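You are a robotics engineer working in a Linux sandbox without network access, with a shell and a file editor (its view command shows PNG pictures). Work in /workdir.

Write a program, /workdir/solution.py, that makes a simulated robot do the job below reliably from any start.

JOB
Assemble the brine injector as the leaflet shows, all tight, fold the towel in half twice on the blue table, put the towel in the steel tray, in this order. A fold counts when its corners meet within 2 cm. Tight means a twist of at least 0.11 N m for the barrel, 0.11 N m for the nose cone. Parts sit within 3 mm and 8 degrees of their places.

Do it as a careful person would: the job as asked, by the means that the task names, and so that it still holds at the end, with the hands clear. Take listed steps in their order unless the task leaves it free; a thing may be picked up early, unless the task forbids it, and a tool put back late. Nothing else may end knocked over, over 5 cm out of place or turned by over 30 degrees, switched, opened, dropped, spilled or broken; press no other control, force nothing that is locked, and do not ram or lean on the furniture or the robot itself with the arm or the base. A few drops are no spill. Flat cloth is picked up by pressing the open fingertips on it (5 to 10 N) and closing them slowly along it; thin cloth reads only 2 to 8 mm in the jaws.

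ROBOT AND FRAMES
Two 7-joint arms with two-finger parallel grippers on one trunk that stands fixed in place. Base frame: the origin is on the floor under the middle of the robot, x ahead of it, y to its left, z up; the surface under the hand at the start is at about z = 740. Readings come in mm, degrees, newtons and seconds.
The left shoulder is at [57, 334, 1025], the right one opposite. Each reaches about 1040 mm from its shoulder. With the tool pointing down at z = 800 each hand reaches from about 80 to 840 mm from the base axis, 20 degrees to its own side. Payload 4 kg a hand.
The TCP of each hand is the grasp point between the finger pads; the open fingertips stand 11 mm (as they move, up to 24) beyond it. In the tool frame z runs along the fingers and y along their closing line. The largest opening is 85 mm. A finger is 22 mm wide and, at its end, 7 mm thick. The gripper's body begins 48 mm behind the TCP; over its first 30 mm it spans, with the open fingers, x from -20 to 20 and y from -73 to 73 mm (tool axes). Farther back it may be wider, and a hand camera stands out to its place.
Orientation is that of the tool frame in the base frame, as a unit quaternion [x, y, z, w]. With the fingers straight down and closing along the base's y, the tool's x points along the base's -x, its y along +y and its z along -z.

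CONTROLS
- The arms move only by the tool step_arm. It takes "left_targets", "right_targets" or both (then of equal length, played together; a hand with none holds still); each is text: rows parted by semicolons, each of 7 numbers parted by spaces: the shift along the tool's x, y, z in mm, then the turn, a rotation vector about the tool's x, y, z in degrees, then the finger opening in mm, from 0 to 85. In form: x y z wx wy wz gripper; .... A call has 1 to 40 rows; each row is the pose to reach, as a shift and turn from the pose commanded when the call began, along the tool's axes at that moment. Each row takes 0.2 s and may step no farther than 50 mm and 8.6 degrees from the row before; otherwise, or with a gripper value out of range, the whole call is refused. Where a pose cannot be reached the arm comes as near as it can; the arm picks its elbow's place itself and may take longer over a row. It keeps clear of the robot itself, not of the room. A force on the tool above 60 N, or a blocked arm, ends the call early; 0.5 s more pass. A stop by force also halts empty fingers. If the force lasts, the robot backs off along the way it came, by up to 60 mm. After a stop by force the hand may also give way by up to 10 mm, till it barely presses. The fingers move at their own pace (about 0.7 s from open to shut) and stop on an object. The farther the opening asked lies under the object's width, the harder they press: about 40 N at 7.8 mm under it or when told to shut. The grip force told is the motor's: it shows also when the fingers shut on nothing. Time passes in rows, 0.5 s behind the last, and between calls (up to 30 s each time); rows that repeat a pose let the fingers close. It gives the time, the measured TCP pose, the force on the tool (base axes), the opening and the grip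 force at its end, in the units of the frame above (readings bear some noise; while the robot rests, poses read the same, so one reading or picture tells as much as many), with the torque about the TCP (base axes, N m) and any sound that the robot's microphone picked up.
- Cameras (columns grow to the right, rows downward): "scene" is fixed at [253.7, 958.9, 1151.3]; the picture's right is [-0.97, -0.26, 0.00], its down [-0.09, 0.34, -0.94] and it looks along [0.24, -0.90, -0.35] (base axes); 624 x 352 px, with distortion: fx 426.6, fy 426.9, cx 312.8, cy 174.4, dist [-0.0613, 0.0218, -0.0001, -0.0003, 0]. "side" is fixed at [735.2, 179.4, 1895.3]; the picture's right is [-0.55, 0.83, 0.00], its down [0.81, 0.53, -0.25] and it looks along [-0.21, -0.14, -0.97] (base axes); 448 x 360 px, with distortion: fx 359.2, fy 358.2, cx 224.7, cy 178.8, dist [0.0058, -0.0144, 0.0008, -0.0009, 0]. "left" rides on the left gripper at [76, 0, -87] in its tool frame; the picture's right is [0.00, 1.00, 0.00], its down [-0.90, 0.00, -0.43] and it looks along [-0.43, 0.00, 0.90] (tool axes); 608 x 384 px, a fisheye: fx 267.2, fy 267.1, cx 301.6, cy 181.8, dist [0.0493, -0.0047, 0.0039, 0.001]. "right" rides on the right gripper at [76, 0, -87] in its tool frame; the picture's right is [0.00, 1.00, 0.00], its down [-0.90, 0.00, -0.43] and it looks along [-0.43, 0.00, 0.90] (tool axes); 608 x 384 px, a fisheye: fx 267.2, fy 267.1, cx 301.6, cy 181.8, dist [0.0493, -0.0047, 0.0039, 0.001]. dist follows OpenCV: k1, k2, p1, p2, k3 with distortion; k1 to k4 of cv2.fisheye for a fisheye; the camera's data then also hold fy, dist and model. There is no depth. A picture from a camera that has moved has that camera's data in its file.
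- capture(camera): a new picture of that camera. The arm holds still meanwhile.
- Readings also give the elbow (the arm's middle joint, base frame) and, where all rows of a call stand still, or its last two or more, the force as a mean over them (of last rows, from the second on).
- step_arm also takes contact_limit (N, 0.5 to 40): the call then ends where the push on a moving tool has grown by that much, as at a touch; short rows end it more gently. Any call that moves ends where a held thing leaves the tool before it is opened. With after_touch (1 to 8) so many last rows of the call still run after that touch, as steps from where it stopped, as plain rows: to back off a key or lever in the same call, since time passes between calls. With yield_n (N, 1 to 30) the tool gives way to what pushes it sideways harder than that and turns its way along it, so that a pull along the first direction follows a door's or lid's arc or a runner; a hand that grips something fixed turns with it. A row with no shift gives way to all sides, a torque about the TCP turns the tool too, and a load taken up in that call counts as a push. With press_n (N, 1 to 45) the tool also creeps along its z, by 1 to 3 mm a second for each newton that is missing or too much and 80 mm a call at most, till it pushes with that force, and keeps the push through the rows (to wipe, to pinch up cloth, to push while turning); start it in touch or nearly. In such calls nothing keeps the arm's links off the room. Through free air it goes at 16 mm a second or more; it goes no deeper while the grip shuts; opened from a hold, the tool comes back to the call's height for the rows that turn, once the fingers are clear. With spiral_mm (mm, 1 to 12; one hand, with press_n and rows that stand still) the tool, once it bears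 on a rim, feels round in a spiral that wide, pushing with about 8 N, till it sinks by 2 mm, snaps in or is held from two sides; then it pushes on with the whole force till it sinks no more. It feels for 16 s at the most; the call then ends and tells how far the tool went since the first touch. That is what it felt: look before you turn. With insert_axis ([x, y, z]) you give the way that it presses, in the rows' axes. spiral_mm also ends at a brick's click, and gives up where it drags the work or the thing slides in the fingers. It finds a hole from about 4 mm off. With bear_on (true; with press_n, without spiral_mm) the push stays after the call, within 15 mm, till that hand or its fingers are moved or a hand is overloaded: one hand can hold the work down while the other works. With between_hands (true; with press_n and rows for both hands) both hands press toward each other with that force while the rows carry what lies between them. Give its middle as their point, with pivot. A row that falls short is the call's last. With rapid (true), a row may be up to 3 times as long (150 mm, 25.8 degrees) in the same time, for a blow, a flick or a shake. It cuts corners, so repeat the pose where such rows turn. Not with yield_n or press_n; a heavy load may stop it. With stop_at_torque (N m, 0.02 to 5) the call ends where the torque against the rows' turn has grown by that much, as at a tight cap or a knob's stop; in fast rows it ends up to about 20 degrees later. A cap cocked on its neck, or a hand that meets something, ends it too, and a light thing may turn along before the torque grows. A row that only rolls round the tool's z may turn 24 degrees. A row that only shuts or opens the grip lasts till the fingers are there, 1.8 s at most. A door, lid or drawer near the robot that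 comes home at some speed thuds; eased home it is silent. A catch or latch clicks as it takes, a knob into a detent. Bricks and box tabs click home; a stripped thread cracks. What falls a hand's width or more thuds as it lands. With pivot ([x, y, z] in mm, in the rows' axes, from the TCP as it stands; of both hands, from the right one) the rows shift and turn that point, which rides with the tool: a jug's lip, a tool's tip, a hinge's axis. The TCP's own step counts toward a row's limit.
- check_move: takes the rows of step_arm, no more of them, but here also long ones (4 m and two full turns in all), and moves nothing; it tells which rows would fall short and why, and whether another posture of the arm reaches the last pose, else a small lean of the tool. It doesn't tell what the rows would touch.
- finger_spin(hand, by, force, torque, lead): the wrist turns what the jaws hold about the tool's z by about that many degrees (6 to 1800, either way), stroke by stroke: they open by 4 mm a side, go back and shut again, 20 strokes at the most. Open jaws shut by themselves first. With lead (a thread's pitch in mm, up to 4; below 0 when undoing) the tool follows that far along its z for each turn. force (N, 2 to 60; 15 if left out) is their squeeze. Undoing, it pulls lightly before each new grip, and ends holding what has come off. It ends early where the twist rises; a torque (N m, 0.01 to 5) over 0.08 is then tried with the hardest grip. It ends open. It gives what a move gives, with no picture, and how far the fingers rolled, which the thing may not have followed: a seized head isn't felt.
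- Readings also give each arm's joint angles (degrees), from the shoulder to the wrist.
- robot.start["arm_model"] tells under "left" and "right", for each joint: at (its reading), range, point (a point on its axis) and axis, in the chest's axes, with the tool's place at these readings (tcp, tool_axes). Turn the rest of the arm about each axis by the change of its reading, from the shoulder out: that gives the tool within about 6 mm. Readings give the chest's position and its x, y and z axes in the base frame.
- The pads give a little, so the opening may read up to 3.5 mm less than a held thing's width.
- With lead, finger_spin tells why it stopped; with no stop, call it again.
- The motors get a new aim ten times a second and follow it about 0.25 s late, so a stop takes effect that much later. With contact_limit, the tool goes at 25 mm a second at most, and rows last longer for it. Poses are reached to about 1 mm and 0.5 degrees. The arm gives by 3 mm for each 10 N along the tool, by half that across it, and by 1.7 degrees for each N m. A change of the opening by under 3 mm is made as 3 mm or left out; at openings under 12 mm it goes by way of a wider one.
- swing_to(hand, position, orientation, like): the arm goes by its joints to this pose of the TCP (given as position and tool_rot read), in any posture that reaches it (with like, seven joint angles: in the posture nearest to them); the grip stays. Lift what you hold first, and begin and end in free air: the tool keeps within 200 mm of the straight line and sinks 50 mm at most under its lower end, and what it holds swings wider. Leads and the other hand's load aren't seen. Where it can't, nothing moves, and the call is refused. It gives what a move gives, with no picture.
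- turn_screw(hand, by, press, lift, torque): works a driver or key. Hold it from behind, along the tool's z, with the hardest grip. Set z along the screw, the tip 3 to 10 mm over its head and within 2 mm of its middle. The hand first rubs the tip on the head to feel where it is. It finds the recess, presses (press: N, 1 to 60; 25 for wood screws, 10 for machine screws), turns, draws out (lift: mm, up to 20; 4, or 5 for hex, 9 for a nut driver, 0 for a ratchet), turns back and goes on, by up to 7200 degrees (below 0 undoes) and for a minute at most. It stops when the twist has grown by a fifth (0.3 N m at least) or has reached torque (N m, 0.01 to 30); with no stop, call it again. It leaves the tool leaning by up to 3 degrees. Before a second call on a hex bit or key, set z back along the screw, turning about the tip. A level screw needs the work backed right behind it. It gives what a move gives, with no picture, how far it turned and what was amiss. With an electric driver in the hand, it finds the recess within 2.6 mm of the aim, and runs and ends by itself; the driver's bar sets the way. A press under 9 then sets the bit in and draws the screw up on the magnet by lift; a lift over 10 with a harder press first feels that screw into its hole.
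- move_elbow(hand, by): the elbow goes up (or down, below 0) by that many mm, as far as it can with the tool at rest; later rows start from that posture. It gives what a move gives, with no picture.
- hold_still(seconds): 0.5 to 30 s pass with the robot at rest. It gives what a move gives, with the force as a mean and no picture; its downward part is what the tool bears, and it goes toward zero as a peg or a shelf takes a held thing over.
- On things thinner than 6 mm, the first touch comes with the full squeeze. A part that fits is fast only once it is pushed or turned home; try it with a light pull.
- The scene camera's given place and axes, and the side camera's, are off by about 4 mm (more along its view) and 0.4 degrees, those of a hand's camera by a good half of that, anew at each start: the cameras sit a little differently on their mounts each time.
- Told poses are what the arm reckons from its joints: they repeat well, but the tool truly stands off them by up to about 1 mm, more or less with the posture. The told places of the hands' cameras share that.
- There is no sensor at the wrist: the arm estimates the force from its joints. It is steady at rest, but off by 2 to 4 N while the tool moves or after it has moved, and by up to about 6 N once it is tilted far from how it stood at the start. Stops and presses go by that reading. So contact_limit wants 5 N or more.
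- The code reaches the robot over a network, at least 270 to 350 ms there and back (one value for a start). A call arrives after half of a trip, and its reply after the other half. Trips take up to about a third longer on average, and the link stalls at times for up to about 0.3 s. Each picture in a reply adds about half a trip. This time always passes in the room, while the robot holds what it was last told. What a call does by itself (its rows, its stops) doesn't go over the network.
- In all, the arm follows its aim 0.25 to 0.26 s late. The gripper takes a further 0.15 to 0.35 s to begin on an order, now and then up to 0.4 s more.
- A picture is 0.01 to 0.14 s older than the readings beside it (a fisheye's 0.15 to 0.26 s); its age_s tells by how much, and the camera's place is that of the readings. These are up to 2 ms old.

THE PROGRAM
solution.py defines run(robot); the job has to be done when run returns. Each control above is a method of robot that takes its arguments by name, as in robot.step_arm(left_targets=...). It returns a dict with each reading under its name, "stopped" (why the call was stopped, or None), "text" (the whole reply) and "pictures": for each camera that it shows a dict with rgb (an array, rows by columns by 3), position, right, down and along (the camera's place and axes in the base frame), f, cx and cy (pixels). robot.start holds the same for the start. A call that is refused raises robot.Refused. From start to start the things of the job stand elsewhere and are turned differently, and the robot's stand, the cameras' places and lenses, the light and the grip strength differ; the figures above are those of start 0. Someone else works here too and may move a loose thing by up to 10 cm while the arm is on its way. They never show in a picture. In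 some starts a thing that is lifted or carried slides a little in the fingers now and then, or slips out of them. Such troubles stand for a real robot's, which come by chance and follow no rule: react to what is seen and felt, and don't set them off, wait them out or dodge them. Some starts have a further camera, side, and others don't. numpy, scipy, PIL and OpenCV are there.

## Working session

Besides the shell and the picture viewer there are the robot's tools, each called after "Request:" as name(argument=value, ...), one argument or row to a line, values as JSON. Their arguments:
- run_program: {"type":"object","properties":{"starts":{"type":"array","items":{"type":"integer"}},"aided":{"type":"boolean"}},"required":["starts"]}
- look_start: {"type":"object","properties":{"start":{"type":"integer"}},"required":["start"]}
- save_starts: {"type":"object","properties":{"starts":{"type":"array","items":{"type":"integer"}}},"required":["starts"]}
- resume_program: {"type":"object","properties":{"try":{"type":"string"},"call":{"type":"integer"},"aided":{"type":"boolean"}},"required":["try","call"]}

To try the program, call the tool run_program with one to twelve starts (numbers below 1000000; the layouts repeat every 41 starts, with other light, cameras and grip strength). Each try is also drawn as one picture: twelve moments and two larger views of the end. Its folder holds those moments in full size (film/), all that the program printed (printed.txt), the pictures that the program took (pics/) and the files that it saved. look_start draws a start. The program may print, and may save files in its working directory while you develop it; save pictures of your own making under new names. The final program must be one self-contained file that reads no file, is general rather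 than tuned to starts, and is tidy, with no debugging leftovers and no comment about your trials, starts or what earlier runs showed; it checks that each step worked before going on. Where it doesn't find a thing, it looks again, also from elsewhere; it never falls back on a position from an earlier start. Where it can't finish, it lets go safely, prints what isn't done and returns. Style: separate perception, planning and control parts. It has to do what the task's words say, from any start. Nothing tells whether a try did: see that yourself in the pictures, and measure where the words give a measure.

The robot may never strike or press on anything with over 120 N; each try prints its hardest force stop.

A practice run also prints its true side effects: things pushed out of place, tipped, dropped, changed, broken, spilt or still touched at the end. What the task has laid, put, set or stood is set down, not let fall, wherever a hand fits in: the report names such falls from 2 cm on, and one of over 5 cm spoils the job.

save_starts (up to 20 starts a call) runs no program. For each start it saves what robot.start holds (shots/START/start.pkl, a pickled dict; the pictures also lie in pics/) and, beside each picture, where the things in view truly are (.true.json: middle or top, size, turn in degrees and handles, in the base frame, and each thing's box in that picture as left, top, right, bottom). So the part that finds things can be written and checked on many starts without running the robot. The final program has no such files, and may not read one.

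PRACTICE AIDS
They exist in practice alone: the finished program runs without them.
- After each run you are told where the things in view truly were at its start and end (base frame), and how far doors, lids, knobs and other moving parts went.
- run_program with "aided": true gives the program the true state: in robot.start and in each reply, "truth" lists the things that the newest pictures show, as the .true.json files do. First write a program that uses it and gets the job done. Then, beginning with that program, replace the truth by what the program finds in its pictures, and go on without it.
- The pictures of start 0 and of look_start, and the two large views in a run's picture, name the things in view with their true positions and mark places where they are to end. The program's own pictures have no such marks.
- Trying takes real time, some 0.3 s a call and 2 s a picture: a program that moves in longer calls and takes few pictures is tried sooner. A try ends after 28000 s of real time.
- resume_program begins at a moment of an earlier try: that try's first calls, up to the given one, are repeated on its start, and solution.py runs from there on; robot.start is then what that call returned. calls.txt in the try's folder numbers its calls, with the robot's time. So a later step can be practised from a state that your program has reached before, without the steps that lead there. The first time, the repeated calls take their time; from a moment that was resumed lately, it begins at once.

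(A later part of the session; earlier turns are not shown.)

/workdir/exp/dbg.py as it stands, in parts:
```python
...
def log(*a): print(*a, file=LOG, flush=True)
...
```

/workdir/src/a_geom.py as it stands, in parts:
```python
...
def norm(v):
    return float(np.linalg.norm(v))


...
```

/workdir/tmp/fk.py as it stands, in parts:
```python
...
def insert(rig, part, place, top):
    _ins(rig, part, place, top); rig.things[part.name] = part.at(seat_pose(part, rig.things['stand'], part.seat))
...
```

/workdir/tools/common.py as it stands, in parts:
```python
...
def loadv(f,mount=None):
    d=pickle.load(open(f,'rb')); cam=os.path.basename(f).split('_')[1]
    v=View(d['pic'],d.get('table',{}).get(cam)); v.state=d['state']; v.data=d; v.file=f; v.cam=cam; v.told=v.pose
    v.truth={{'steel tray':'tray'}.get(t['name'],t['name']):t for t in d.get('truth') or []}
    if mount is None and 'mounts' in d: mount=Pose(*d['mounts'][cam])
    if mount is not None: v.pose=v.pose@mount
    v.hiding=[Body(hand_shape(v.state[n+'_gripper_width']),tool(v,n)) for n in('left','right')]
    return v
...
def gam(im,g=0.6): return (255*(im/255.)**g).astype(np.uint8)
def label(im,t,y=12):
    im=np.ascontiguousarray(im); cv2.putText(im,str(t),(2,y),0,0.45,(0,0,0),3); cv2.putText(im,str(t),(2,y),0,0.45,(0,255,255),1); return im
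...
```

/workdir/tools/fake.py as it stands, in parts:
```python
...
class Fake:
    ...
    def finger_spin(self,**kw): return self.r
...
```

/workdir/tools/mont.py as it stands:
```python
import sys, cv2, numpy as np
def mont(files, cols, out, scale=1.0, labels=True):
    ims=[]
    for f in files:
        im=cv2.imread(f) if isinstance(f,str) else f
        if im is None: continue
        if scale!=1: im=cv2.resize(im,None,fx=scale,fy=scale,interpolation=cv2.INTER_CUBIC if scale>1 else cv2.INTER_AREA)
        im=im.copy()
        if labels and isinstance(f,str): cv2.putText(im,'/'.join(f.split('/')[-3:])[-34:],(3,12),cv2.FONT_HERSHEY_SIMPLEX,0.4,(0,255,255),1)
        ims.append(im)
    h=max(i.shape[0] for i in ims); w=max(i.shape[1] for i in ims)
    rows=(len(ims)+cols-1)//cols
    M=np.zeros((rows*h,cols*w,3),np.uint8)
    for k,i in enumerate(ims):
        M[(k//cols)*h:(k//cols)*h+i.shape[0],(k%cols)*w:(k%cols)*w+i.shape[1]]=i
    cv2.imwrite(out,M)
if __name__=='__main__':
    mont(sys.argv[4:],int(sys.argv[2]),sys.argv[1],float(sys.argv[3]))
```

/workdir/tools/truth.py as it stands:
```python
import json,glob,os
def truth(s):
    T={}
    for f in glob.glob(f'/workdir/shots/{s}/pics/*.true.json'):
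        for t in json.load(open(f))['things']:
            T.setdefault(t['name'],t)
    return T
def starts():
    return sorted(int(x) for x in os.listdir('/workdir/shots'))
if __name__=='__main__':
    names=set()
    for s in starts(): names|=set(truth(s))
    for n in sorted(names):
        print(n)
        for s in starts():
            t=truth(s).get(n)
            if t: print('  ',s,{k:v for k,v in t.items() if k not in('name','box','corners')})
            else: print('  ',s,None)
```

```bash
cd /workdir && cat > tools/lv.sh <<'EOF'
#!/bin/bash
# lv.sh run start [from-regex] [to-regex]: compact log
f=$(printf 'runs/%03d_start%d/log.txt' $1 $2)
sed -n "/${3:-.}/,/${4:-ZZZZ}/p" /workdir/$f | sed -E "s/(left|right) joints allow a turn about the tool's z of: \[[^]]*\]//g; s/: the force on the tool changed by as much as was asked; the commanded pose now lies on the row's line, as far along as the tool got/ TOUCH/; s/step_arm //; s/\{'contact_limit': ([0-9.]+)\}/cl\1/; s/ +/ /g"
EOF
chmod +x tools/lv.sh; ls -la --time-style=full-iso runs/006_start*/ | grep -E "film.png|start.pkl|log.txt"; tools/lv.sh 6 1 '===== winged' | grep -v -E "swing_to|\.pkl" | awk '/^ #/{ if ($0 ~ /TOUCH|finger_spin|sound|click|hold_still|stopped/) print; next} {print}' | cut -c1-420
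```

```text
-rw-r--r--  1 agent agent 1430593 1970-01-01 00:00:00.000000000 +0000 film.png
-rw-r--r--  1 agent agent   45487 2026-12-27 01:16:41.612257981 +0000 log.txt
-rw-r--r--  1 agent agent 2551026 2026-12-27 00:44:00.842913540 +0000 start.pkl
-rw-r--r--  1 agent agent 1411244 1970-01-01 00:00:00.000000000 +0000 film.png
-rw-r--r--  1 agent agent   50191 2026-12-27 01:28:11.008283177 +0000 log.txt
-rw-r--r--  1 agent agent 2551024 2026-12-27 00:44:02.696186384 +0000 start.pkl
-rw-r--r--  1 agent agent 1359361 1970-01-01 00:00:00.000000000 +0000 film.png
-rw-r--r--  1 agent agent   50875 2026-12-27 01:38:47.644306446 +0000 log.txt
-rw-r--r--  1 agent agent 2551010 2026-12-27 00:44:02.512670411 +0000 start.pkl
===== winged cap
plan winged cap (90, 0) cost 3.2 hold [ 0. 0. 25.2] open 49.0 49.0 place z [ 0. 0. -1.] y [-1. 0. -0.]
seen [399.8 179.8 747.4] [-0. -0. 1.] score 0.73 truth [400.0, 180.0, 747.0] t0 y-90 z[740.0, 755.0]
align held [579.3 170.9 886.3] [0. 0. 1.] change [ 0.5 -0.4 0.2] [2.4 0.2 0.3] top [580.1 169.6 870.3] [-0. -0. 1.] off [ 0.8 -0.9 -2.5] sup [[0.84, 0.88, 0.88], [0.66, 0.68, 0.62]] truth [579.0, 170.0, 887.0] t0 y-91 z[879.0, 894.0]
align held [580.5 169.8 884.6] [-0. -0. 1.] change [ 0. -0.3 0. ] [-0.5 0.3 0.1] top [579.9 169.6 870.2] [-0. -0. 1.] off [-0.7 -0.2 -0.9] sup [[0.81, 0.74, 0.79], [0.71, 0.68, 0.61]] truth [581.0, 169.0, 885.0] t2 y-90 z[876.0, 894.0]
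align held [580. 169.2 883.2] [0. 0. 1.] change [-0.1 0.4 -0.3] [ 0.7 -0.6 0.2] top [579.7 169.7 870.4] [-0. -0. 1.] off [-0.1 0.6 0.7] sup [[0.83, 0.83, 0.79], [0.67, 0.67, 0.62]] truth [580.0, 169.0, 883.0] t2 y-91 z[874.0, 892.0]
 bottom at 124.9
 bottom at 78.0
 #151 t=324.9 l [580.4 168. 835.6] F[1.3 0.6 1.9] w36.0 cl6.0 stopped in row 14 (left hand) TOUCH 
 bottom at 70.1
in [580.0, 169.0, 818.0] t2 y-90 z[809.0, 827.0]
DONE winged cap [580.0, 170.0, 817.0] t0 y-90 z[810.0, 825.0]
===== piston
plan piston (0, 12) cost 1.1 hold [-4.6 0. 29.9] open 39.0 39.0 place z [ 0.2 0. -1. ] y [-0.2 1. -0. ]
seen [317. 170.8 749.9] [ 0. -0. 1.] score 0.86 truth [317.0, 171.0, 749.0] t0 y-75 z[740.0, 759.0]
align held [579. 169.7 888.2] [-0. -0. 1.] change [ 0.2 -0.2 0.2] [ 0. 1.6 -0.1] top [579.9 169.6 871.4] [-0. 0. 1.] off [ 0.7 -0.1 -1.3] sup [[0.89, 0.68, 0.88], [0.8, 0.74, 0.62]] truth [579.0, 170.0, 888.0] t0 y147 z[878.0, 898.0]
align held [579.4 169.8 886.7] [-0. 0. 1.] change [ 0.1 0.3 -0.3] [ 0.4 0.9 -0.2] top [579.6 169.7 869.8] [-0. 0. 1.] off [ 0. -0.1 -1.5] sup [[0.9, 0.68, 0.9], [0.86, 0.76, 0.64]] truth [579.0, 170.0, 886.0] t1 y147 z[877.0, 896.0]
align held [579.7 169.4 884.9] [-0. -0. 1.] change [-0.1 -0.2 0.2] [ 0. 0.3 -0.1] top [579.7 169.5 870.2] [-0. 0. 1.] off [-0. 0. 0.8] sup [[0.91, 0.67, 0.91], [0.77, 0.78, 0.63]] truth [580.0, 170.0, 885.0] t3 y147 z[874.0, 895.0]
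 bottom at 125.8
 #184 t=385.8 l [578.1 168.8 890.8] F[ 0.3 -0.4 3.3] w25.6 cl6.0 stopped in row 10 (left hand) TOUCH 
 bottom at 121.0
 #185 t=389.8 l [579.3 169. 890.2] F[ 0.1 -0.1 2.7] w25.6 cl10 stopped in row 15 (left hand) TOUCH 
 bottom at 120.4
 #186 hold_still t=391.1 l [577.9 168.9 890.4] F[ 1.2 -1. 3.8] w25.6 {'seconds': 0.5} 
 #187 t=394.9 l [578.7 168.9 890.2] F[ 0.6 -0.6 1.8] w25.6 cl10 stopped in row 15 (left hand) TOUCH 
 bottom at 120.4
 #188 hold_still t=396.2 l [578.2 168.8 890.2] F[ 0.9 -0.3 2.5] w25.6 {'seconds': 0.5} 
 #189 t=400.0 l [579.5 168.6 890.4] F[-0.8 -0.1 2.6] w25.6 cl10 stopped in row 14 (left hand) TOUCH 
 bottom at 120.6
 #190 hold_still t=401.3 l [578.2 168.9 890.4] F[-0.6 -0.1 2.9] w25.6 {'seconds': 0.5} 
in [581.0, 169.0, 870.0] t3 y147 z[860.0, 880.0]
DONE piston [581.0, 169.0, 870.0] t0 y147 z[860.0, 879.0]
===== barrel
plan barrel (0, -45) cost 2.9 hold [13.1 0. 83.2] open 46.0 46.0 place z [ 0.3 -0.6 -0.7] y [-0.9 -0.5 -0. ]
seen [432.1 418.5 756.7] [ 0.8 0.6 -0. ] score 0.55 truth [433.0, 419.0, 756.0] t90 y34 z[740.0, 773.0]
align held [579.8 169. 927.4] [-0. -0. 1.] change [ 0.1 -0.4 -1. ] [ 0.2 -0.1 0.4] top [580.6 170. 879.6] [0. 0. 1.] off [ 0.7 1. -1.7] sup [[0.77, 0.0, 0.73], [0.76, 0.95, 0.66]] truth [579.0, 168.0, 927.0] t0 y117 z[887.0, 967.0]
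align held [580.4 169.5 926.2] [-0. -0. 1.] change [ 0.1 0.1 -0.3] [0.1 0.1 0.2] top [580.5 170. 879.7] [0. 0. 1.] off [-0. 0.4 -0.5] sup [[0.76, 0.0, 0.75], [0.74, 0.93, 0.67]] truth [580.0, 169.0, 926.0] t0 y117 z[886.0, 966.0]
 bottom at 133.0
 bottom at 85.4
 #222 t=465.9 l [574.7 182. 900.3] F[ 0.4 -1.7 1.8] w32.8 cl6.0 stopped in row 12 (left hand) TOUCH 
 bottom at 78.8
in [580.0, 169.0, 859.0] t0 y118 z[819.0, 899.0]
DONE barrel [580.0, 169.0, 859.0] t0 y118 z[819.0, 899.0]
screw hold [ 0. 0. 85.6] 46.0
 #233 finger_spin t=548.0 l [580.4 168.9 901.1] F[-0.1 0.1 1. ] w50.0 {'by': 720, 'force': 15, 'torque': 0.16, 'lead': 2} fingers rolled: 683.0 strokes: 6 stopped: the twist at the wrist rose to the torque asked for 
SPIN he twist at the wrist rose to the torque asked for [ -0.3 43.6 -33.1 76.6 24.4 67.2 83.9]
[580.0, 169.0, 856.0] t0 y121 z[816.0, 896.0]
 #235 finger_spin t=561.6 l [580.4 169. 901.2] F[ 0.1 -0.2 1.5] w49.2 {'by': 720, 'force': 15, 'torque': 0.16, 'lead': 2} fingers rolled: 2.0 strokes: 2 stopped: the twist at the wrist rose to the torque asked for 
SPIN he twist at the wrist rose to the torque asked for [ -1.1 43.9 -34.9 76.8 26. 67.4 91.3]
[580.0, 169.0, 856.0] t0 y121 z[816.0, 896.0]
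SCREWED barrel [580.0, 169.0, 856.0] t0 y121 z[816.0, 896.0]
===== nose cone
plan nose cone (0, -12) cost 6.4 hold [ 4.3 0. 27.9] open 54.0 54.0 place z [-0.1 0.2 -1. ] y [0.9 0.5 0. ]
seen [377.3 68. 755.7] [ 0. -0. 1.] score 0.93 truth [377.0, 68.0, 756.0] t0 y-132 z[740.0, 772.0]
align held [580. 169.9 920.9] [ 0. -0. 1.] change [-0.4 0.2 -0.5] [-0.1 -0.6 -0. ] top [580.1 168.8 896. ] [-0. 0. 1.] off [ 0.1 -1.3 -2.9] sup [[0.85, 0.72, 0.99], [0.77, 0.81, 0.58]] truth [580.0, 171.0, 921.0] t0 y73 z[905.0, 937.0]
align held [579.7 168.3 917.6] [-0. -0. 1.] change [ 0. -0.2 -0.1] [-0.4 -0. 0.1] top [580.1 169. 896. ] [-0. 0. 1.] off [0.3 0.6 0.4] sup [[0.84, 0.6, 0.99], [0.79, 0.85, 0.58]] truth [580.0, 169.0, 918.0] t1 y73 z[901.0, 934.0]
align held [580.7 168.8 918.7] [ 0. -0. 1.] change [0.3 0.1 0. ] [-0. -1.3 0. ] top [580.1 168.8 895.9] [-0. 0. 1.] off [-0.5 -0.4 -0.9] sup [[0.84, 0.69, 0.99], [0.79, 0.84, 0.57]] truth [581.0, 170.0, 919.0] t1 y73 z[902.0, 935.0]
 bottom at 151.7
 #267 t=624.1 l [582.5 166.3 914.7] F[0.9 1.7 1. ] w40.8 cl6.0 stopped in row 10 (left hand) TOUCH 
 bottom at 147.1
in [580.0, 170.0, 903.0] t1 y73 z[887.0, 919.0]
DONE nose cone [580.0, 169.0, 903.0] t0 y73 z[887.0, 919.0]
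screw hold [ 0. 0. 20.1] 54.0
 #277 finger_spin t=719.1 l [580.5 169.6 904.2] F[ 1.8 -0.1 0.9] w60.8 {'by': 720, 'force': 15, 'torque': 0.16, 'lead': 2} fingers rolled: 693.0 strokes: 7 stopped: the twist at the wrist rose to the torque asked for 
SPIN he twist at the wrist rose to the torque asked for [ 8.9 40.3 -14.7 76.2 10.5 65.6 34.8]
[580.0, 171.0, 900.0] t0 y73 z[884.0, 916.0]
 #279 finger_spin t=732.7 l [580.8 169.7 904.5] F[ 0.3 -0.4 0.1] w60.8 {'by': 720, 'force': 15, 'torque': 0.16, 'lead': 2} fingers rolled: 2.0 strokes: 2 stopped: the twist at the wrist rose to the torque asked for 
SPIN he twist at the wrist rose to the torque asked for [ 8. 40.5 -16.7 76.3 12.2 65.6 42. ]
[580.0, 171.0, 900.0] t0 y72 z[884.0, 916.0]
SCREWED nose cone [580.0, 171.0, 900.0] t0 y72 z[884.0, 916.0]
===== needle
plan needle (0, 0) cost 1.7 hold [ 0. 0. 30.1] open 27.0 27.0 place z [ 0. 0. -1.] y [-1. 0.3 -0. ]
seen [549.5 287.6 781. ] [-0. -0. 1.] score 0.45 truth [550.0, 287.0, 781.0] t0 y-90 z[750.0, 812.0]
align held [578.7 167.1 955.4] [-0. -0.1 1. ] change [ 0.7 0.1 -0.3] [ 0.2 5.3 -0.1] top [580. 170.8 915.4] [ 0. -0. 1.] off [ 0.2 1. -3.1] sup [[0.75, 0.9, 0.96], [0.63, 0.83, 0.63]] truth [580.0, 169.0, 955.0] t0 y-152 z[924.0, 986.0]
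align held [580.2 168.9 953.8] [-0. -0. 1.] change [ 0.2 0. -0.9] [0.3 1.8 0.1] top [580. 170.8 915.6] [ 0. -0. 1.] off [-0.4 1. -1.2] sup [[0.66, 0.78, 0.98], [0.54, 0.83, 0.63]] truth [581.0, 172.0, 953.0] t5 y-153 z[921.0, 984.0]
align held [579.8 171.1 952.5] [ 0. -0. 1.] change [-0.1 -0.2 0. ] [-0.1 0.4 0.1] top [580.2 170.8 915.7] [ 0. -0. 1.] off [ 0.4 -0.6 0.2] sup [[0.7, 0.74, 0.98], [0.51, 0.83, 0.63]] truth [581.0, 174.0, 951.0] t7 y-153 z[919.0, 983.0]
 bottom at 172.3
 #312 t=790.6 l [582.2 174.9 938.5] F[-0.9 0.3 2.9] w14.0 cl6.0 stopped in row 7 (left hand) TOUCH 
 bottom at 169.6
 #313 t=794.7 l [582.4 175. 938.3] F[-1.1 0.2 3.1] w14.0 cl10 stopped in row 16 (left hand) TOUCH 
 bottom at 169.4
 #314 hold_still t=796.0 l [581.3 175.2 938.4] F[-0.3 -0.2 2.6] w14.0 {'seconds': 0.5} 
 #315 t=799.8 l [582.3 175. 938.2] F[-1.1 1.1 3.3] w14.0 cl10 stopped in row 14 (left hand) TOUCH 
 bottom at 169.3
 #316 hold_still t=801.1 l [581.6 174.9 938.3] F[-0.8 1. 3.4] w14.0 {'seconds': 0.5} 
 #317 t=804.9 l [582.1 174.5 938.3] F[-0.2 0.1 3.6] w14.0 cl10 stopped in row 15 (left hand) TOUCH 
 bottom at 169.4
 #318 hold_still t=806.2 l [581.7 175.2 938.3] F[-0.1 0. 3.5] w14.0 {'seconds': 0.5} 
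in [581.0, 174.0, 939.0] t6 y-152 z[907.0, 971.0]
DONE needle [580.0, 170.0, 939.0] t0 y-153 z[908.0, 970.0]
===== needle guard
plan needle guard (0, -90) cost 3.1 hold [22.6 0. 25.8] open 27.0 27.0 place z [-0. -1. -0.] y [-1. 0. -0.]
seen [417.6 289.5 757. ] [-0.3 -0.9 0. ] score 0.90 truth [417.0, 290.0, 757.0] t89 y158 z[747.0, 766.0]
plan needle guard (0, -90) cost 3.1 hold [22.6 0. 32.8] open 27.0 27.0 place z [-0. -1. -0.] y [-1. 0. -0.]
seen [417.1 289.5 758.6] [-0.3 -0.9 0. ] score 0.92 truth [417.0, 290.0, 757.0] t89 y158 z[747.0, 766.0]
align held [ 579.7 168.9 1004.3] [-0. 0. 1.] change [1.1 0.1 0.2] [ 0.3 -0.4 0.1] top [579.6 171.2 968.5] [-0. 0. 1.] off [-0.1 2.5 -3.3] sup [[0.91, 0.88, 0.0], [0.88, 0.72, 0.82]] truth [580.0, 168.0, 1004.0] t1 y111 z[978.0, 1031.0]
align held [ 579.6 170.4 1000.7] [-0. -0. 1.] change [0.3 0.3 0.8] [ 0. 0.9 -0.2] top [579.8 170.1 969.2] [-0. -0. 1.] off [ 0.1 -0.8 0.9] sup [[0.94, 0.78, 0.0], [0.9, 0.72, 0.83]] truth [580.0, 170.0, 1001.0] t2 y111 z[975.0, 1028.0]
align held [ 579.8 171.2 1001.8] [0. 0. 1.] change [-0.6 -0. -0.7] [-0. -0.5 0. ] top [579.9 170.3 968.8] [-0. -0. 1.] off [ 0.1 -0.6 -0.6] sup [[0.9, 0.79, 0.0], [0.93, 0.72, 0.79]] truth [580.0, 170.0, 1002.0] t1 y111 z[976.0, 1029.0]
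 bottom at 225.4
 bottom at 190.3
 #354 t=873.0 l [581.6 192.7 958.9] F[ 1.9 -1.4 0.9] w12.8 cl6.0 stopped in row 12 (left hand) TOUCH 
 bottom at 185.4
 #355 t=876.5 l [581.2 192.6 958.9] F[ 0.8 -2.2 1.1] w12.8 cl10 stopped in row 14 (left hand) TOUCH 
 bottom at 185.3
 #356 hold_still t=877.8 l [581.2 192.6 958.9] F[ 1.1 -2.2 1.8] w12.8 {'seconds': 0.5} 
 #357 t=881.7 l [581.8 192.5 956.5] F[ 1.4 -1.7 2.8] w12.8 cl10 stopped in row 15 (left hand) TOUCH 
 bottom at 183.0
 #358 hold_still t=883.0 l [581. 193.2 957. ] F[ 1. -1.1 2.7] w12.8 {'seconds': 0.5} 
 #359 t=886.7 l [582. 192.6 956.6] F[ 0.8 -1.2 2.3] w12.8 cl10 stopped in row 14 (left hand) TOUCH 
 bottom at 183.1
 #360 hold_still t=888.0 l [581.3 193.1 957. ] F[ 0.6 -1.2 2.2] w12.8 {'seconds': 0.5} 
in [580.0, 168.0, 952.0] t1 y111 z[925.0, 978.0]
DONE needle guard [580.0, 169.0, 952.0] t0 y112 z[925.0, 978.0]
===== wide nozzle
plan wide nozzle (0, 35) cost 6.1 hold [-17.8 0. 33.3] open 28.0 28.0 place z [ 0.5 0.3 -0.8] y [-0.5 0.9 -0. ]
seen [400.5 235.9 747.3] [-0.8 0.6 -0. ] score 0.79 truth [401.0, 236.0, 748.0] t90 y-125 z[737.0, 758.0]
FAIL Traceback (most recent call last):
 File "solution.py", line 1666, in run
 place = take(rig, part, lambda: seat_station(rig.planner, L, part))
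 File "solution.py", line 1567, in take
 pick, place = plan()
 ~~~~^^
 File "solution.py", line 1549, in plan
 if best is None: raise Trouble('no plan')
 ^^^^^^^^^^^^^^^^^^^^^^^^
<run_path>.Trouble: no plan
```

```bash
cd /workdir
F='/^ #/{ if ($0 ~ /TOUCH|finger_spin|sound|click|stopped/) print; next} {print}'
tools/lv.sh 6 0 '===== plunger' '===== winged' | grep -v -E "swing_to|\.pkl" | awk "$F" | cut -c1-300; tools/lv.sh 6 0 | grep -E "over 60|force on the tool|sound|heard" | cut -c1-300; tools/lv.sh 6 0 | tail -4;  echo; tools/lv.sh 6 17 '===== return' '===== winged' | grep -v -E "swing_to|\.pkl" | awk "$F" | cut -c1-300;  tools/lv.sh 6 17 '===== wide' | cut -c1-250
```

```text
===== plunger
plan plunger (150, 0) cost 0.0 hold [ 0. 0. 113.4] open 21.0 21.0 place z [ 0. -0. -1.] y [-0.5 -0.9 -0. ]
seen [634.1 310.9 807.1] [-0. -0. 1.] score 0.46 truth [634.0, 310.0, 809.0] t0 y-90 z[750.0, 869.0]
align held [631.6 170.9 891.1] [ 0. -0. 1.] change [-1.2 -0.6 -0.2] [-0.6 -0. 0.8] top [631.4 170.8 823.2] [-0. 0. 1.] off [ 0.1 -0.6 -2.4] sup [[0.59, 0.88, 0.88], [0.66, 0.75, 0.75]] truth [631.0, 170.0, 894.0] t0 y-91 z[834.0, 953.0]
align held [631.4 171.4 887.9] [-0. -0. 1.] change [ 0.5 -0.1 0.3] [-0. -0. 0.2] top [631.4 170.8 823.2] [-0. 0. 1.] off [-0.4 -0.7 0.8] sup [[0.59, 0.86, 0.86], [0.65, 0.74, 0.74]] truth [630.0, 171.0, 891.0] t1 y-90 z[831.0, 951.0]
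align held [631.3 170.1 889.2] [ 0. -0. 1.] change [-0.3 -0.1 -0.5] [-0.2 -0.1 -0.3] top [631.4 170.8 823.2] [-0. 0. 1.] off [ 0.4 0.4 -0.5] sup [[0.57, 0.89, 0.88], [0.63, 0.74, 0.74]] truth [630.0, 170.0, 892.0] t1 y-90 z[832.0, 951.0]
 bottom at 77.4
 #49 t=124.3 l [630.8 172.1 905.4] F[-0.2 -0.1 0.3] w0.0 cl7 stopped in row 7 (left hand): the held thing left the tool; the commanded pose is now the measured one 
 bottom at 52.4
 bottom at 38.6
in [630.0, 238.0, 768.0] t104 y90 z[726.0, 810.0]
DONE plunger [630.0, 238.0, 768.0] t104 y90 z[726.0, 810.0]
===== dose collar
plan dose collar (0, 0) cost 1.0 hold [ 0. 0. 27.9] open 34.0 34.0 place z [ 0. -0. -1.] y [-1. -0.1 -0. ]
MOVED
plan dose collar (0, 0) cost 1.0 hold [ 0. 0. 27.9] open 34.0 34.0 place z [ 0. -0. -1.] y [-1. -0.1 -0. ]
seen [457. 182.9 747.2] [-0. -0. 1.] score 0.81 truth [457.0, 182.0, 747.0] t0 y-112 z[740.0, 754.0]
align held [631.2 171.1 887.5] [ 0. -0. 1.] change [ 0. 0.3 -1. ] [ 0. 2.3 -0.1] top [571.9 238.9 754.7] [-1. -0. -0.2] off [ -59.3 67.5 -119.8] sup [[0.98, 0.04, 0.75], [0.72, 0.1, 0.68]] truth [631.0, 171.0, 887.0] t0 y77 z[880.0, 894.0]
 #76 t=186.6 l [591.4 217.9 836.1] F[-7.9 4.3 2.7] w20.0 stops so far: 1, the hardest at 64 N stopped in row 37 (left hand): the force on the tool passed its limit at 64 N (the readings are from after the stop); the commanded pose is now the measured one 
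align held [593.5 214.5 816.5] [-0.1 0.1 1. ] change [ 1.1 0.5 -0.4] [ 0.3 -2.4 -0.2] top [572.1 239.6 755.3] [-1. -0. -0.2] off [-22.1 25.6 -48.3] sup [[0.97, 0.11, 0.42], [0.93, 0.12, 0.67]] truth [593.0, 214.0, 816.0] t6 y76 z[808.0, 825.0]
align held [577.1 234.9 769.9] [-0. -0. 1.] change [-0.6 0.4 -0.4] [ 0.2 2.5 -0.1] top [571.8 239.5 755.6] [-1. 0. -0.2] off [-5.4 4.3 -1.3] sup [[0.91, 0.01, 0.52], [0.87, 0.1, 0.66]] truth [576.0, 235.0, 769.0] t0 y77 z[762.0, 776.0]
 bottom at 127.2
 bottom at 61.3
 bottom at 54.1
in [572.0, 239.0, 800.0] t3 y70 z[792.0, 807.0]
DONE dose collar [574.0, 236.0, 747.0] t0 y79 z[740.0, 754.0]
===== return spring
plan return spring (0, 0) cost 0.0 hold [ 0. 0. 30.6] open 26.5 26.5 place z [ 0. -0. -1.] y [-1. -0.1 -0. ]
seen [573.5 405.9 754.4] [-0.1 -0. 1. ] score 0.63 truth [573.0, 406.0, 754.0] t0 y11 z[740.0, 768.0]
align held [631.1 172.3 891.6] [ 0. -0. 1.] change [-2.1 -0.5 1.7] [-0.4 2.3 -0.1] top [572.6 237.2 752.5] [-1. -0. -0.3] off [ -58.3 64.3 -119.1] sup [[0.65, 0.15, 0.86], [0.41, 0.15, 0.49]] truth [631.0, 170.0, 893.0] t2 y70 z[879.0, 907.0]
align held [574.3 237.4 769.4] [-0. 0. 1.] change [-0.7 0.4 2.1] [ 0.2 -0.6 0.2] top [571.6 237.5 753.9] [-1. -0. -0.2] off [-2.7 0.3 4.5] sup [[0.66, 0.05, 0.51], [0.68, 0.1, 0.54]] truth [573.0, 234.0, 773.0] t4 y70 z[759.0, 788.0]
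align held [572.4 240.1 771.8] [-0. 0. 1.] change [-1.9 1. 2.5] [ 0.8 -0.2 0.7] top [570.8 238. 754.3] [-1. -0. -0.2] off [-1.8 -2. 2.5] sup [[0.54, 0.06, 0.56], [0.77, 0.08, 0.48]] truth [571.0, 235.0, 778.0] t4 y70 z[763.0, 792.0]
 bottom at 126.1
 bottom at 55.5
 bottom at 36.6
in [569.0, 232.0, 797.0] t3 y72 z[782.0, 811.0]
DONE return spring [555.0, 241.0, 746.0] t90 y94 z[737.0, 756.0]
===== winged cap
 #76 t=186.6 l [591.4 217.9 836.1] F[-7.9 4.3 2.7] w20.0 stops so far: 1, the hardest at 64 N stopped in row 37 (left hand): the force on the tool passed its limit at 64 N (the readings are from after the stop); the commanded pose is now the measured one 
 (a,), c = plan_transfer(holds, [Station(rig.planner, L, part, likenesses(part, pose, False), 10)])
 ^^^^
TypeError: cannot unpack non-iterable NoneType object


===== return spring
plan return spring (0, 0) cost 3.4 hold [ 0. 0. 42.1] open 26.5 26.5 place z [ 0. -0. -1.] y [-1. -0.2 -0. ]
seen [492.5 278.2 753.8] [-0. -0. 1.] score 0.67 truth [491.0, 278.0, 754.0] t0 y58 z[740.0, 768.0]
align held [680.5 269.2 892. ] [-0. 0. 1.] change [-0.1 0.9 -0.3] [ 1.2 -0.8 -0.1] top [680.2 268.1 869.3] [-0. -0. 1.] off [-0.6 -0.9 -2.7] sup [[0.47, 0.49, 0.94], [0.72, 0.61, 0.83]] truth [680.0, 269.0, 892.0] t3 y100 z[877.0, 906.0]
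align held [680.1 268.8 889.6] [-0. 0. 1.] change [-0.5 -0. 0.4] [ 0.3 -0.1 0. ] top [680.4 268.9 870.3] [-0. -0. 1.] off [0.3 0. 0.7] sup [[0.45, 0.53, 0.92], [0.78, 0.62, 0.87]] truth [680.0, 268.0, 890.0] t3 y100 z[875.0, 904.0]
 #110 t=242.1 l [682. 268. 912.8] F[-1.9 0.6 0.5] w14.0 cl6.0 stopped in row 10 (left hand) TOUCH 
 bottom at 131.3
 #113 t=245.9 l [681.7 267.8 912.7] F[-1.4 0.7 -1.5] w14.0 cl6 stopped in row 11 (left hand) TOUCH 
 bottom at 131.2
in [681.0, 267.0, 885.0] t2 y100 z[871.0, 900.0]
DONE return spring [455.0, 88.0, 746.0] t90 y-48 z[737.0, 756.0]
===== winged cap
===== wide nozzle
plan wide nozzle (0, 24) cost 5.1 hold [-15. 0. 31.4] open 28.0 28.0 place z [ 0.4 0.2 -0.9] y [-0.4 0.9 -0. ]
 #379 swing_to t=1138.6 l [639.3 352.8 959.6] F[-3.1 -1.3 1.4] w26.8 dq 1
 #380 swing_to t=1146.0 l [453.2 294.7 819.8] F[-3.1 -3.3 2.2] w26.8 dq 1
 #381 swing_to t=1153.3 l [541. 411.3 869.2] F[-1.7 0.6 2. ] w26.8 dq 4
 #382 swing_to t=1154.7 l [571.2 415.8 819.2] F[-1.9 0.6 1.4] w26.8 dq 3
 #383 v107_left_wide-nozzle-look.pkl
 #384 swing_to t=1156.6 l [569.9 407.3 893.3] F[-1.5 -0.2 0.9] w26.8 dq 2
 #385 swing_to t=1160.0 l [580.4 392.6 793.3] F[-4.6 -0.6 3.4] w26.8 dq 2
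 #386 v108_left_wide-nozzle-look.pkl
seen [576.5 450.9 757.3] [ 0.1 -1. 0. ] score 0.78 truth [576.0, 452.0, 757.0] t90 y-177 z[749.0, 766.0]
 #387 t=1161.9 l [579.4 391.9 794.1] F[-3.9 -1.3 4.2] w26.8 
 #388 t=1164.5 l [577.8 430.8 776.3] F[-4.1 -0.3 3.4] w26.8 cl8 
 #389 t=1167.3 l [576.7 440.1 771.7] F[-1.6 -0.3 3.5] w27.2 cl6.0 
 #390 t=1168.5 l [577.6 439.3 772.5] F[-3.3 1. 2.7] w26.8 
 #391 t=1170.0 l [577.6 439.3 772.7] F[-4.3 0. 2.2] w6.8 
 #392 t=1172.0 l [577.3 439.2 812.5] F[-4.5 -0.3 1.6] w6.8 
FAIL Traceback (most recent call last):
 File "solution.py", line 1666, in run
 place = take(rig, part, lambda: seat_station(rig.planner, L, part))
 File "solution.py", line 1576, in take
 if abs(L.width - pick.hold.width) > 4: raise Trouble('width %.1f' % L.width)
 ^^^^^^^^^^^^^^^^^^^^^^^^^^^^^^^^^^^^^
<run_path>.Trouble: width 6.8
```

```bash
cd /workdir && cat > tools/moves.py <<'EOF'
"""moves.py run start names...: when did things move (by truth in the pictures)"""
import sys,glob,pickle,os,numpy as np
run,s=map(int,sys.argv[1:3]); last={}
for f in sorted(glob.glob('/workdir/runs/%03d_start%d/v*.pkl'%(run,s))):
    d=pickle.load(open(f,'rb'))
    for t in d.get('truth') or []:
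        if t['name'] in sys.argv[3:] and 'centre' in t:
            c=np.array(t['centre'])
            if t['name'] not in last or np.linalg.norm(c-last[t['name']][0])>2.5: print(os.path.basename(f),'t=%.0f'%d['state']['t'],t['name'],c,t.get('tilt'),t.get('yaw'),'(prev seen %s)'%last.get(t['name'],(0,''))[1])
            last[t['name']]=c,os.path.basename(f)[:4]
EOF
python tools/moves.py 6 17 'drying board' 'wide nozzle'; python tools/moves.py 6 0 'drying board' plunger; tools/lv.sh 6 0 '#46' '#53' | cut -c1-260
cat > tmp/t12.py <<'EOF'
import sys; sys.path.insert(0,'tools')
from common import *
ims=[]
for f in sorted(glob.glob('runs/006_start0/v01[0-5]*.pkl')):
    v=loadv(f); ims.append(label(gam(v.rgb,0.8)[:,:,::-1],os.path.basename(f)))
mont(ims,3,'tmp/a.png',0.85)
EOF
python tmp/t12.py
```

```text
v001_left_over.pkl t=10 wide nozzle [577. 452. 757.] 90 -87.0 (prev seen )
v001_left_over.pkl t=10 drying board [590. 420. 755.] 0 -90.0 (prev seen )
v001_left_over.pkl t=8 plunger [634. 310. 809.] 0 -90.0 (prev seen )
v001_left_over.pkl t=8 drying board [509. 310. 755.] 0 -90.0 (prev seen )
v007_left_plunger-align.pkl t=111 plunger [631. 170. 894.] 0 -91.0 (prev seen v006)
v009_left_plunger-align.pkl t=114 plunger [630. 171. 891.] 1 -90.0 (prev seen v008)
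v013_right_plunger-insert.pkl t=131 plunger [630. 238. 768.] 104 90.0 (prev seen v012)
v045_left_winged-cap-align.pkl t=377 drying board [506. 319. 755.] 0 -90.0 (prev seen v044)
 #46 v012_right_plunger-align.pkl
align held [631.3 170.1 889.2] [ 0. -0. 1.] change [-0.3 -0.1 -0.5] [-0.2 -0.1 -0.3] top [631.4 170.8 823.2] [-0. 0. 1.] off [ 0.4 0.4 -0.5] sup [[0.57, 0.89, 0.88], [0.63, 0.74, 0.74]] truth [630.0, 170.0, 892.0] t1 y-90 z[832.0, 951.0]
 #47 t=119.1 l [630.7 172.3 942.9] F[-0.1 -0.4 -1.5] w8.0 
 #48 t=122.4 l [630.6 172.6 930.5] F[ 0.7 0.7 -0.1] w8.0 cl6.0 
 bottom at 77.4
 #49 t=124.3 l [630.8 172.1 905.4] F[-0.2 -0.1 0.3] w0.0 cl7 stopped in row 7 (left hand): the held thing left the tool; the commanded pose is now the measured one 
 bottom at 52.4
 #50 t=129.9 l [630.7 172.3 891.7] F[ 0.3 0.1 -0.2] w0.0 cl6 
 bottom at 38.6
 #51 hold_still t=131.4 l [630.8 172.3 891.9] F[ 0.3 0.1 -0.1] w0.0 {'seconds': 0.5} 
 #52 v013_right_plunger-insert.pkl
in [630.0, 238.0, 768.0] t104 y90 z[726.0, 810.0]
 #53 t=134.5 l [630.8 172.3 891.9] F[ 0.3 0. -0.2] w21.6 
```

View /workdir/tmp/a.png

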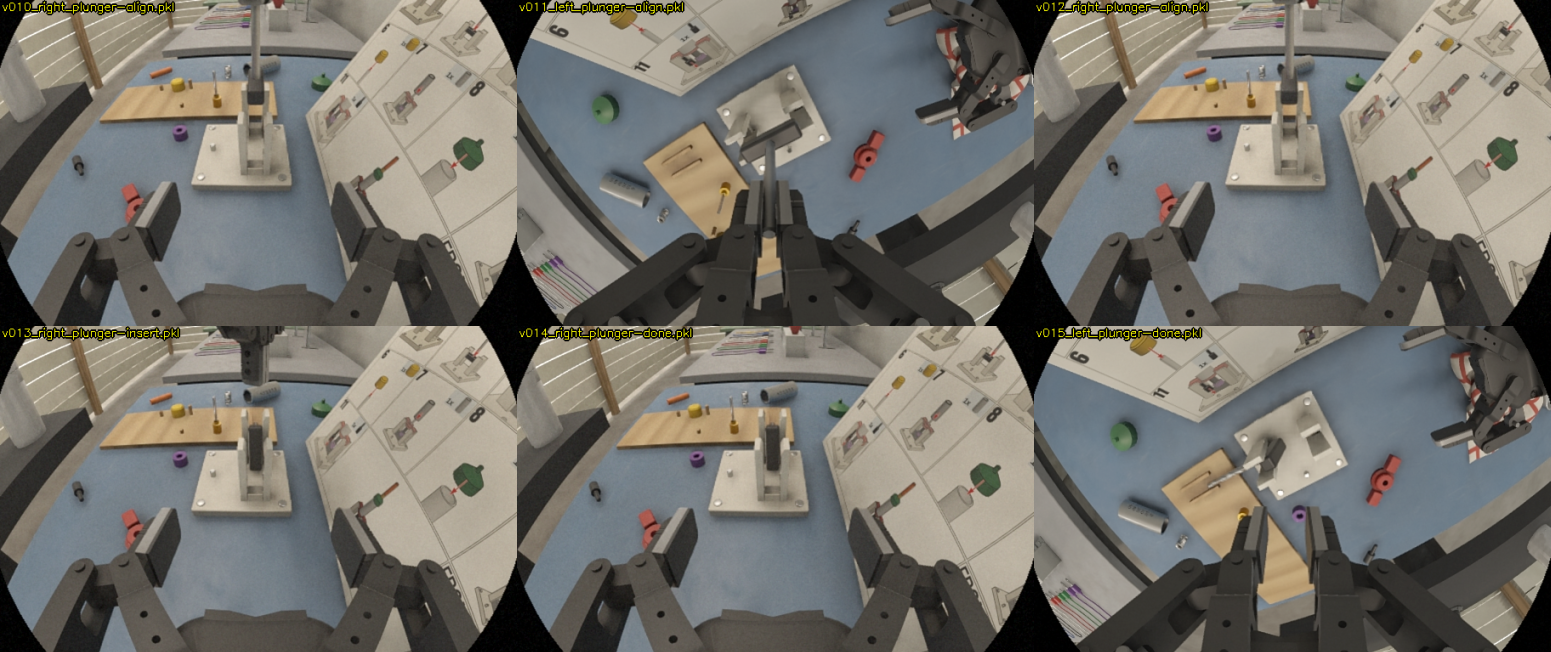

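```bash
cd /workdir && cat > tools/times.py <<'EOF'
import sys,re,collections
run=int(sys.argv[1])
for s in sys.argv[2:]:
    T=collections.Counter(); N=collections.Counter(); last=0; pics=0
    for l in open('/workdir/runs/%03d_start%s/log.txt'%(run,s)):
        if '.pkl' in l: pics+=1
        m=re.match(r'\s+#\d+ (\w+) t=([\d.]+) (\w)',l)
        if m:
            k=m[1][:5]+'_'+m[3]+('+pic' if pics else '')+('+cl' if 'contact_limit' in l else ''); T[k]+=float(m[2])-last; N[k]+=1; last=float(m[2]); pics=0
    print(s,{k:'%d/%.0fs'%(N[k],v) for k,v in T.most_common()})
EOF
python tools/times.py 6 1 17; tools/lv.sh 6 1 '===== piston' '===== barrel' | grep -E "^ #" | cut -c1-90; head -c 1500 runs/006_start1/calls.txt
```

```text
1 {'swing_l': '52/215s', 'step__l+cl': '55/176s', 'finge_l': '2/130s', 'step__l+pic': '46/129s', 'step__l': '61/102s', 'swing_r+pic': '12/58s', 'swing_l+pic': '14/49s', 'finge_l+pic': '2/27s', 'swing_r': '9/23s', 'hold__l': '11/14s'}
17 {'finge_l+pic': '5/258s', 'swing_l': '57/197s', 'step__l+cl': '55/180s', 'finge_l': '2/120s', 'step__l+pic': '43/118s', 'step__l': '64/105s', 'swing_r': '18/59s', 'swing_l+pic': '14/58s', 'swing_r+pic': '13/58s', 'hold__l': '12/15s', 'step__l+pic+cl': '1/4s'}
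 #158 swing_to t=336.6 l [579.2 165.3 956. ] F[ 0. -1.2 -0.7] w49.6 dq 2
 #159 swing_to t=340.0 l [314.5 159.2 820.4] F[ 1.5 -1.1 1.9] w49.6 dq 1
 #160 v049_left_piston-look.pkl
 #161 swing_to t=343.3 l [329.3 164.2 814. ] F[-0.2 -0.9 -0.1] w49.6 dq 2
 #162 t=344.8 l [329.3 164.2 814.1] F[-0.1 -0.1 -0.3] w39.6 
 #163 v050_left_piston-look.pkl
 #164 t=347.3 l [328.8 163.8 814.1] F[ 0.6 0.5 -0.5] w39.6 
 #165 t=349.7 l [322.2 168.2 777.9] F[1.8 1.1 0.7] w39.6 cl8 
 #166 t=352.1 l [321.8 167.9 771. ] F[ 1.1 -0.6 0.8] w39.6 cl6.0 
 #167 t=353.4 l [320.6 168.3 769.9] F[ 0.5 -0.5 1. ] w39.6 
 #168 t=355.0 l [320.6 168.4 770. ] F[ 0.6 -0.4 1.4] w26.0 
 #169 t=357.0 l [320.4 168. 809.8] F[0.8 0.4 0.1] w26.0 
 #170 swing_to t=365.8 l [575.3 169.5 984.8] F[ 0.1 -0.5 0.5] w26.0 dq 2
 #171 swing_to t=367.2 l [575.6 168.8 934.8] F[ 0.5 -1. -0.1] w26.0 dq 1
 #172 t=368.9 l [575.1 168.9 908.2] F[-0.5 -0.1 1.1] w26.0 
 #173 swing_to t=371.5 r [617.5 28.9 858.8] F[ 0.7 -6.3 -2.5] w85.2 dq 1
 #174 v051_left_piston-align.pkl
 #175 v052_right_piston-align.pkl
 #176 t=374.3 l [576.2 169.5 906.8] F[-0.7 0.3 1.4] w25.6 
 #177 v053_left_piston-align.pkl
 #178 v054_right_piston-align.pkl
 #179 t=377.1 l [577. 168.7 905.2] F[-0.9 0.1 0.6] w25.6 
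 #180 v055_left_piston-align.pkl
 #181 v056_right_piston-align.pkl
 #182 t=379.9 l [577. 168.8 906.4] F[-0.7 0.1 0.7] w25.6 
 #183 t=382.9 l [577.7 168.9 895.6] F[-0.9 -0.2 1.2] w25.6 cl6.0 
 #184 t=385.8 l [578.1 168.8 890.8] F[ 0.3 -0.4 3.3] w25.6 cl6.0 stopped in row 10 (left h
 #185 t=389.8 l [579.3 169. 890.2] F[ 0.1 -0.1 2.7] w25.6 cl10 stopped in row 15 (left han
 #186 hold_still t=391.1 l [577.9 168.9 890.4] F[ 1.2 -1. 3.8] w25.6 {'seconds': 0.5} 
 #187 t=394.9 l [578.7 168.9 890.2] F[ 0.6 -0.6 1.8] w25.6 cl10 stopped in row 15 (left ha
 #188 hold_still t=396.2 l [578.2 168.8 890.2] F[ 0.9 -0.3 2.5] w25.6 {'seconds': 0.5} 
 #189 t=400.0 l [579.5 168.6 890.4] F[-0.8 -0.1 2.6] w25.6 cl10 stopped in row 14 (left ha
 #190 hold_still t=401.3 l [578.2 168.9 890.4] F[-0.6 -0.1 2.9] w25.6 {'seconds': 0.5} 
 #191 v057_right_piston-insert.pkl
 #192 t=404.9 l [578. 168.8 889.9] F[-1. -0.5 -0.5] w39.2 
 #193 t=406.9 l [572.1 166.4 934.4] F[0. 1. 0.3] w39.2 
 #194 v058_right_piston-done.pkl
 #195 v059_left_piston-done.pkl
 #196 swing_to t=410.3 r [ 519.4 -130.8 949.4] F[-0.1 -3.3 -3.6] w85.2 dq 1
1 8.7 s swing_to
2 9.0 s capture
3 19.7 s swing_to
4 20.1 s capture
5 35.7 s swing_to
6 39.5 s swing_to
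7 39.8 s capture
8 43.4 s swing_to
9 43.7 s capture
10 46.5 s swing_to
11 48.1 s step_arm
12 50.1 s step_arm
13 55.6 s step_arm
14 56.9 s hold_still
15 58.5 s step_arm
16 60.1 s step_arm
17 61.8 s step_arm
18 66.9 s step_arm
19 68.2 s hold_still
20 69.8 s step_arm
21 74.1 s swing_to
22 80.4 s swing_to
23 80.7 s capture
24 82.3 s swing_to
25 90.4 s swing_to
26 91.9 s swing_to
27 93.3 s step_arm
28 93.7 s capture
29 95.4 s step_arm
30 98.2 s step_arm
31 100.7 s step_arm
32 101.9 s step_arm
33 103.3 s step_arm
34 105.4 s step_arm
35 107.9 s swing_to
36 109.2 s swing_to
37 110.8 s step_arm
38 113.3 s swing_to
39 113.6 s capture
40 114.1 s capture
41 116.7 s step_arm
42 117.1 s capture
43 117.6 s capture
44 119.5 s step_arm
45 119.8 s capture
46 120.3 s capture
47 122.2 s step_arm
48 125.1 s step_arm
49 128.9 s step_arm
50 132.7 s step_arm
51 133.1 s capture
52 136.1 s step_arm
53 138.3 s step_arm
54 138.7 s capture
55 139.2 s capture
56 141.3 s swing_to
57 143.5 s swing_to
58 146.1 s swing_to
59 146.4 s capture
60 150.6 s swing_to
61 152.1 s step_arm
62 152.4 s capture
63 154.1 s step_arm
64 156.5 s step_arm
65 158.9 s step_arm
66 160.2 s step_arm
67 161.8 s step_arm
68 163.8 s step_arm
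69 171.2 s swing_to
70 172.8 s swing_to
71 174.5 s step_arm
72 177.7 s swing_to
73 178.0 s capture
74 178.5 s capture
75 180.6 s step_arm
76 180.9 s capture
77 181.4 s capture
78 183.3 s step_ar
```

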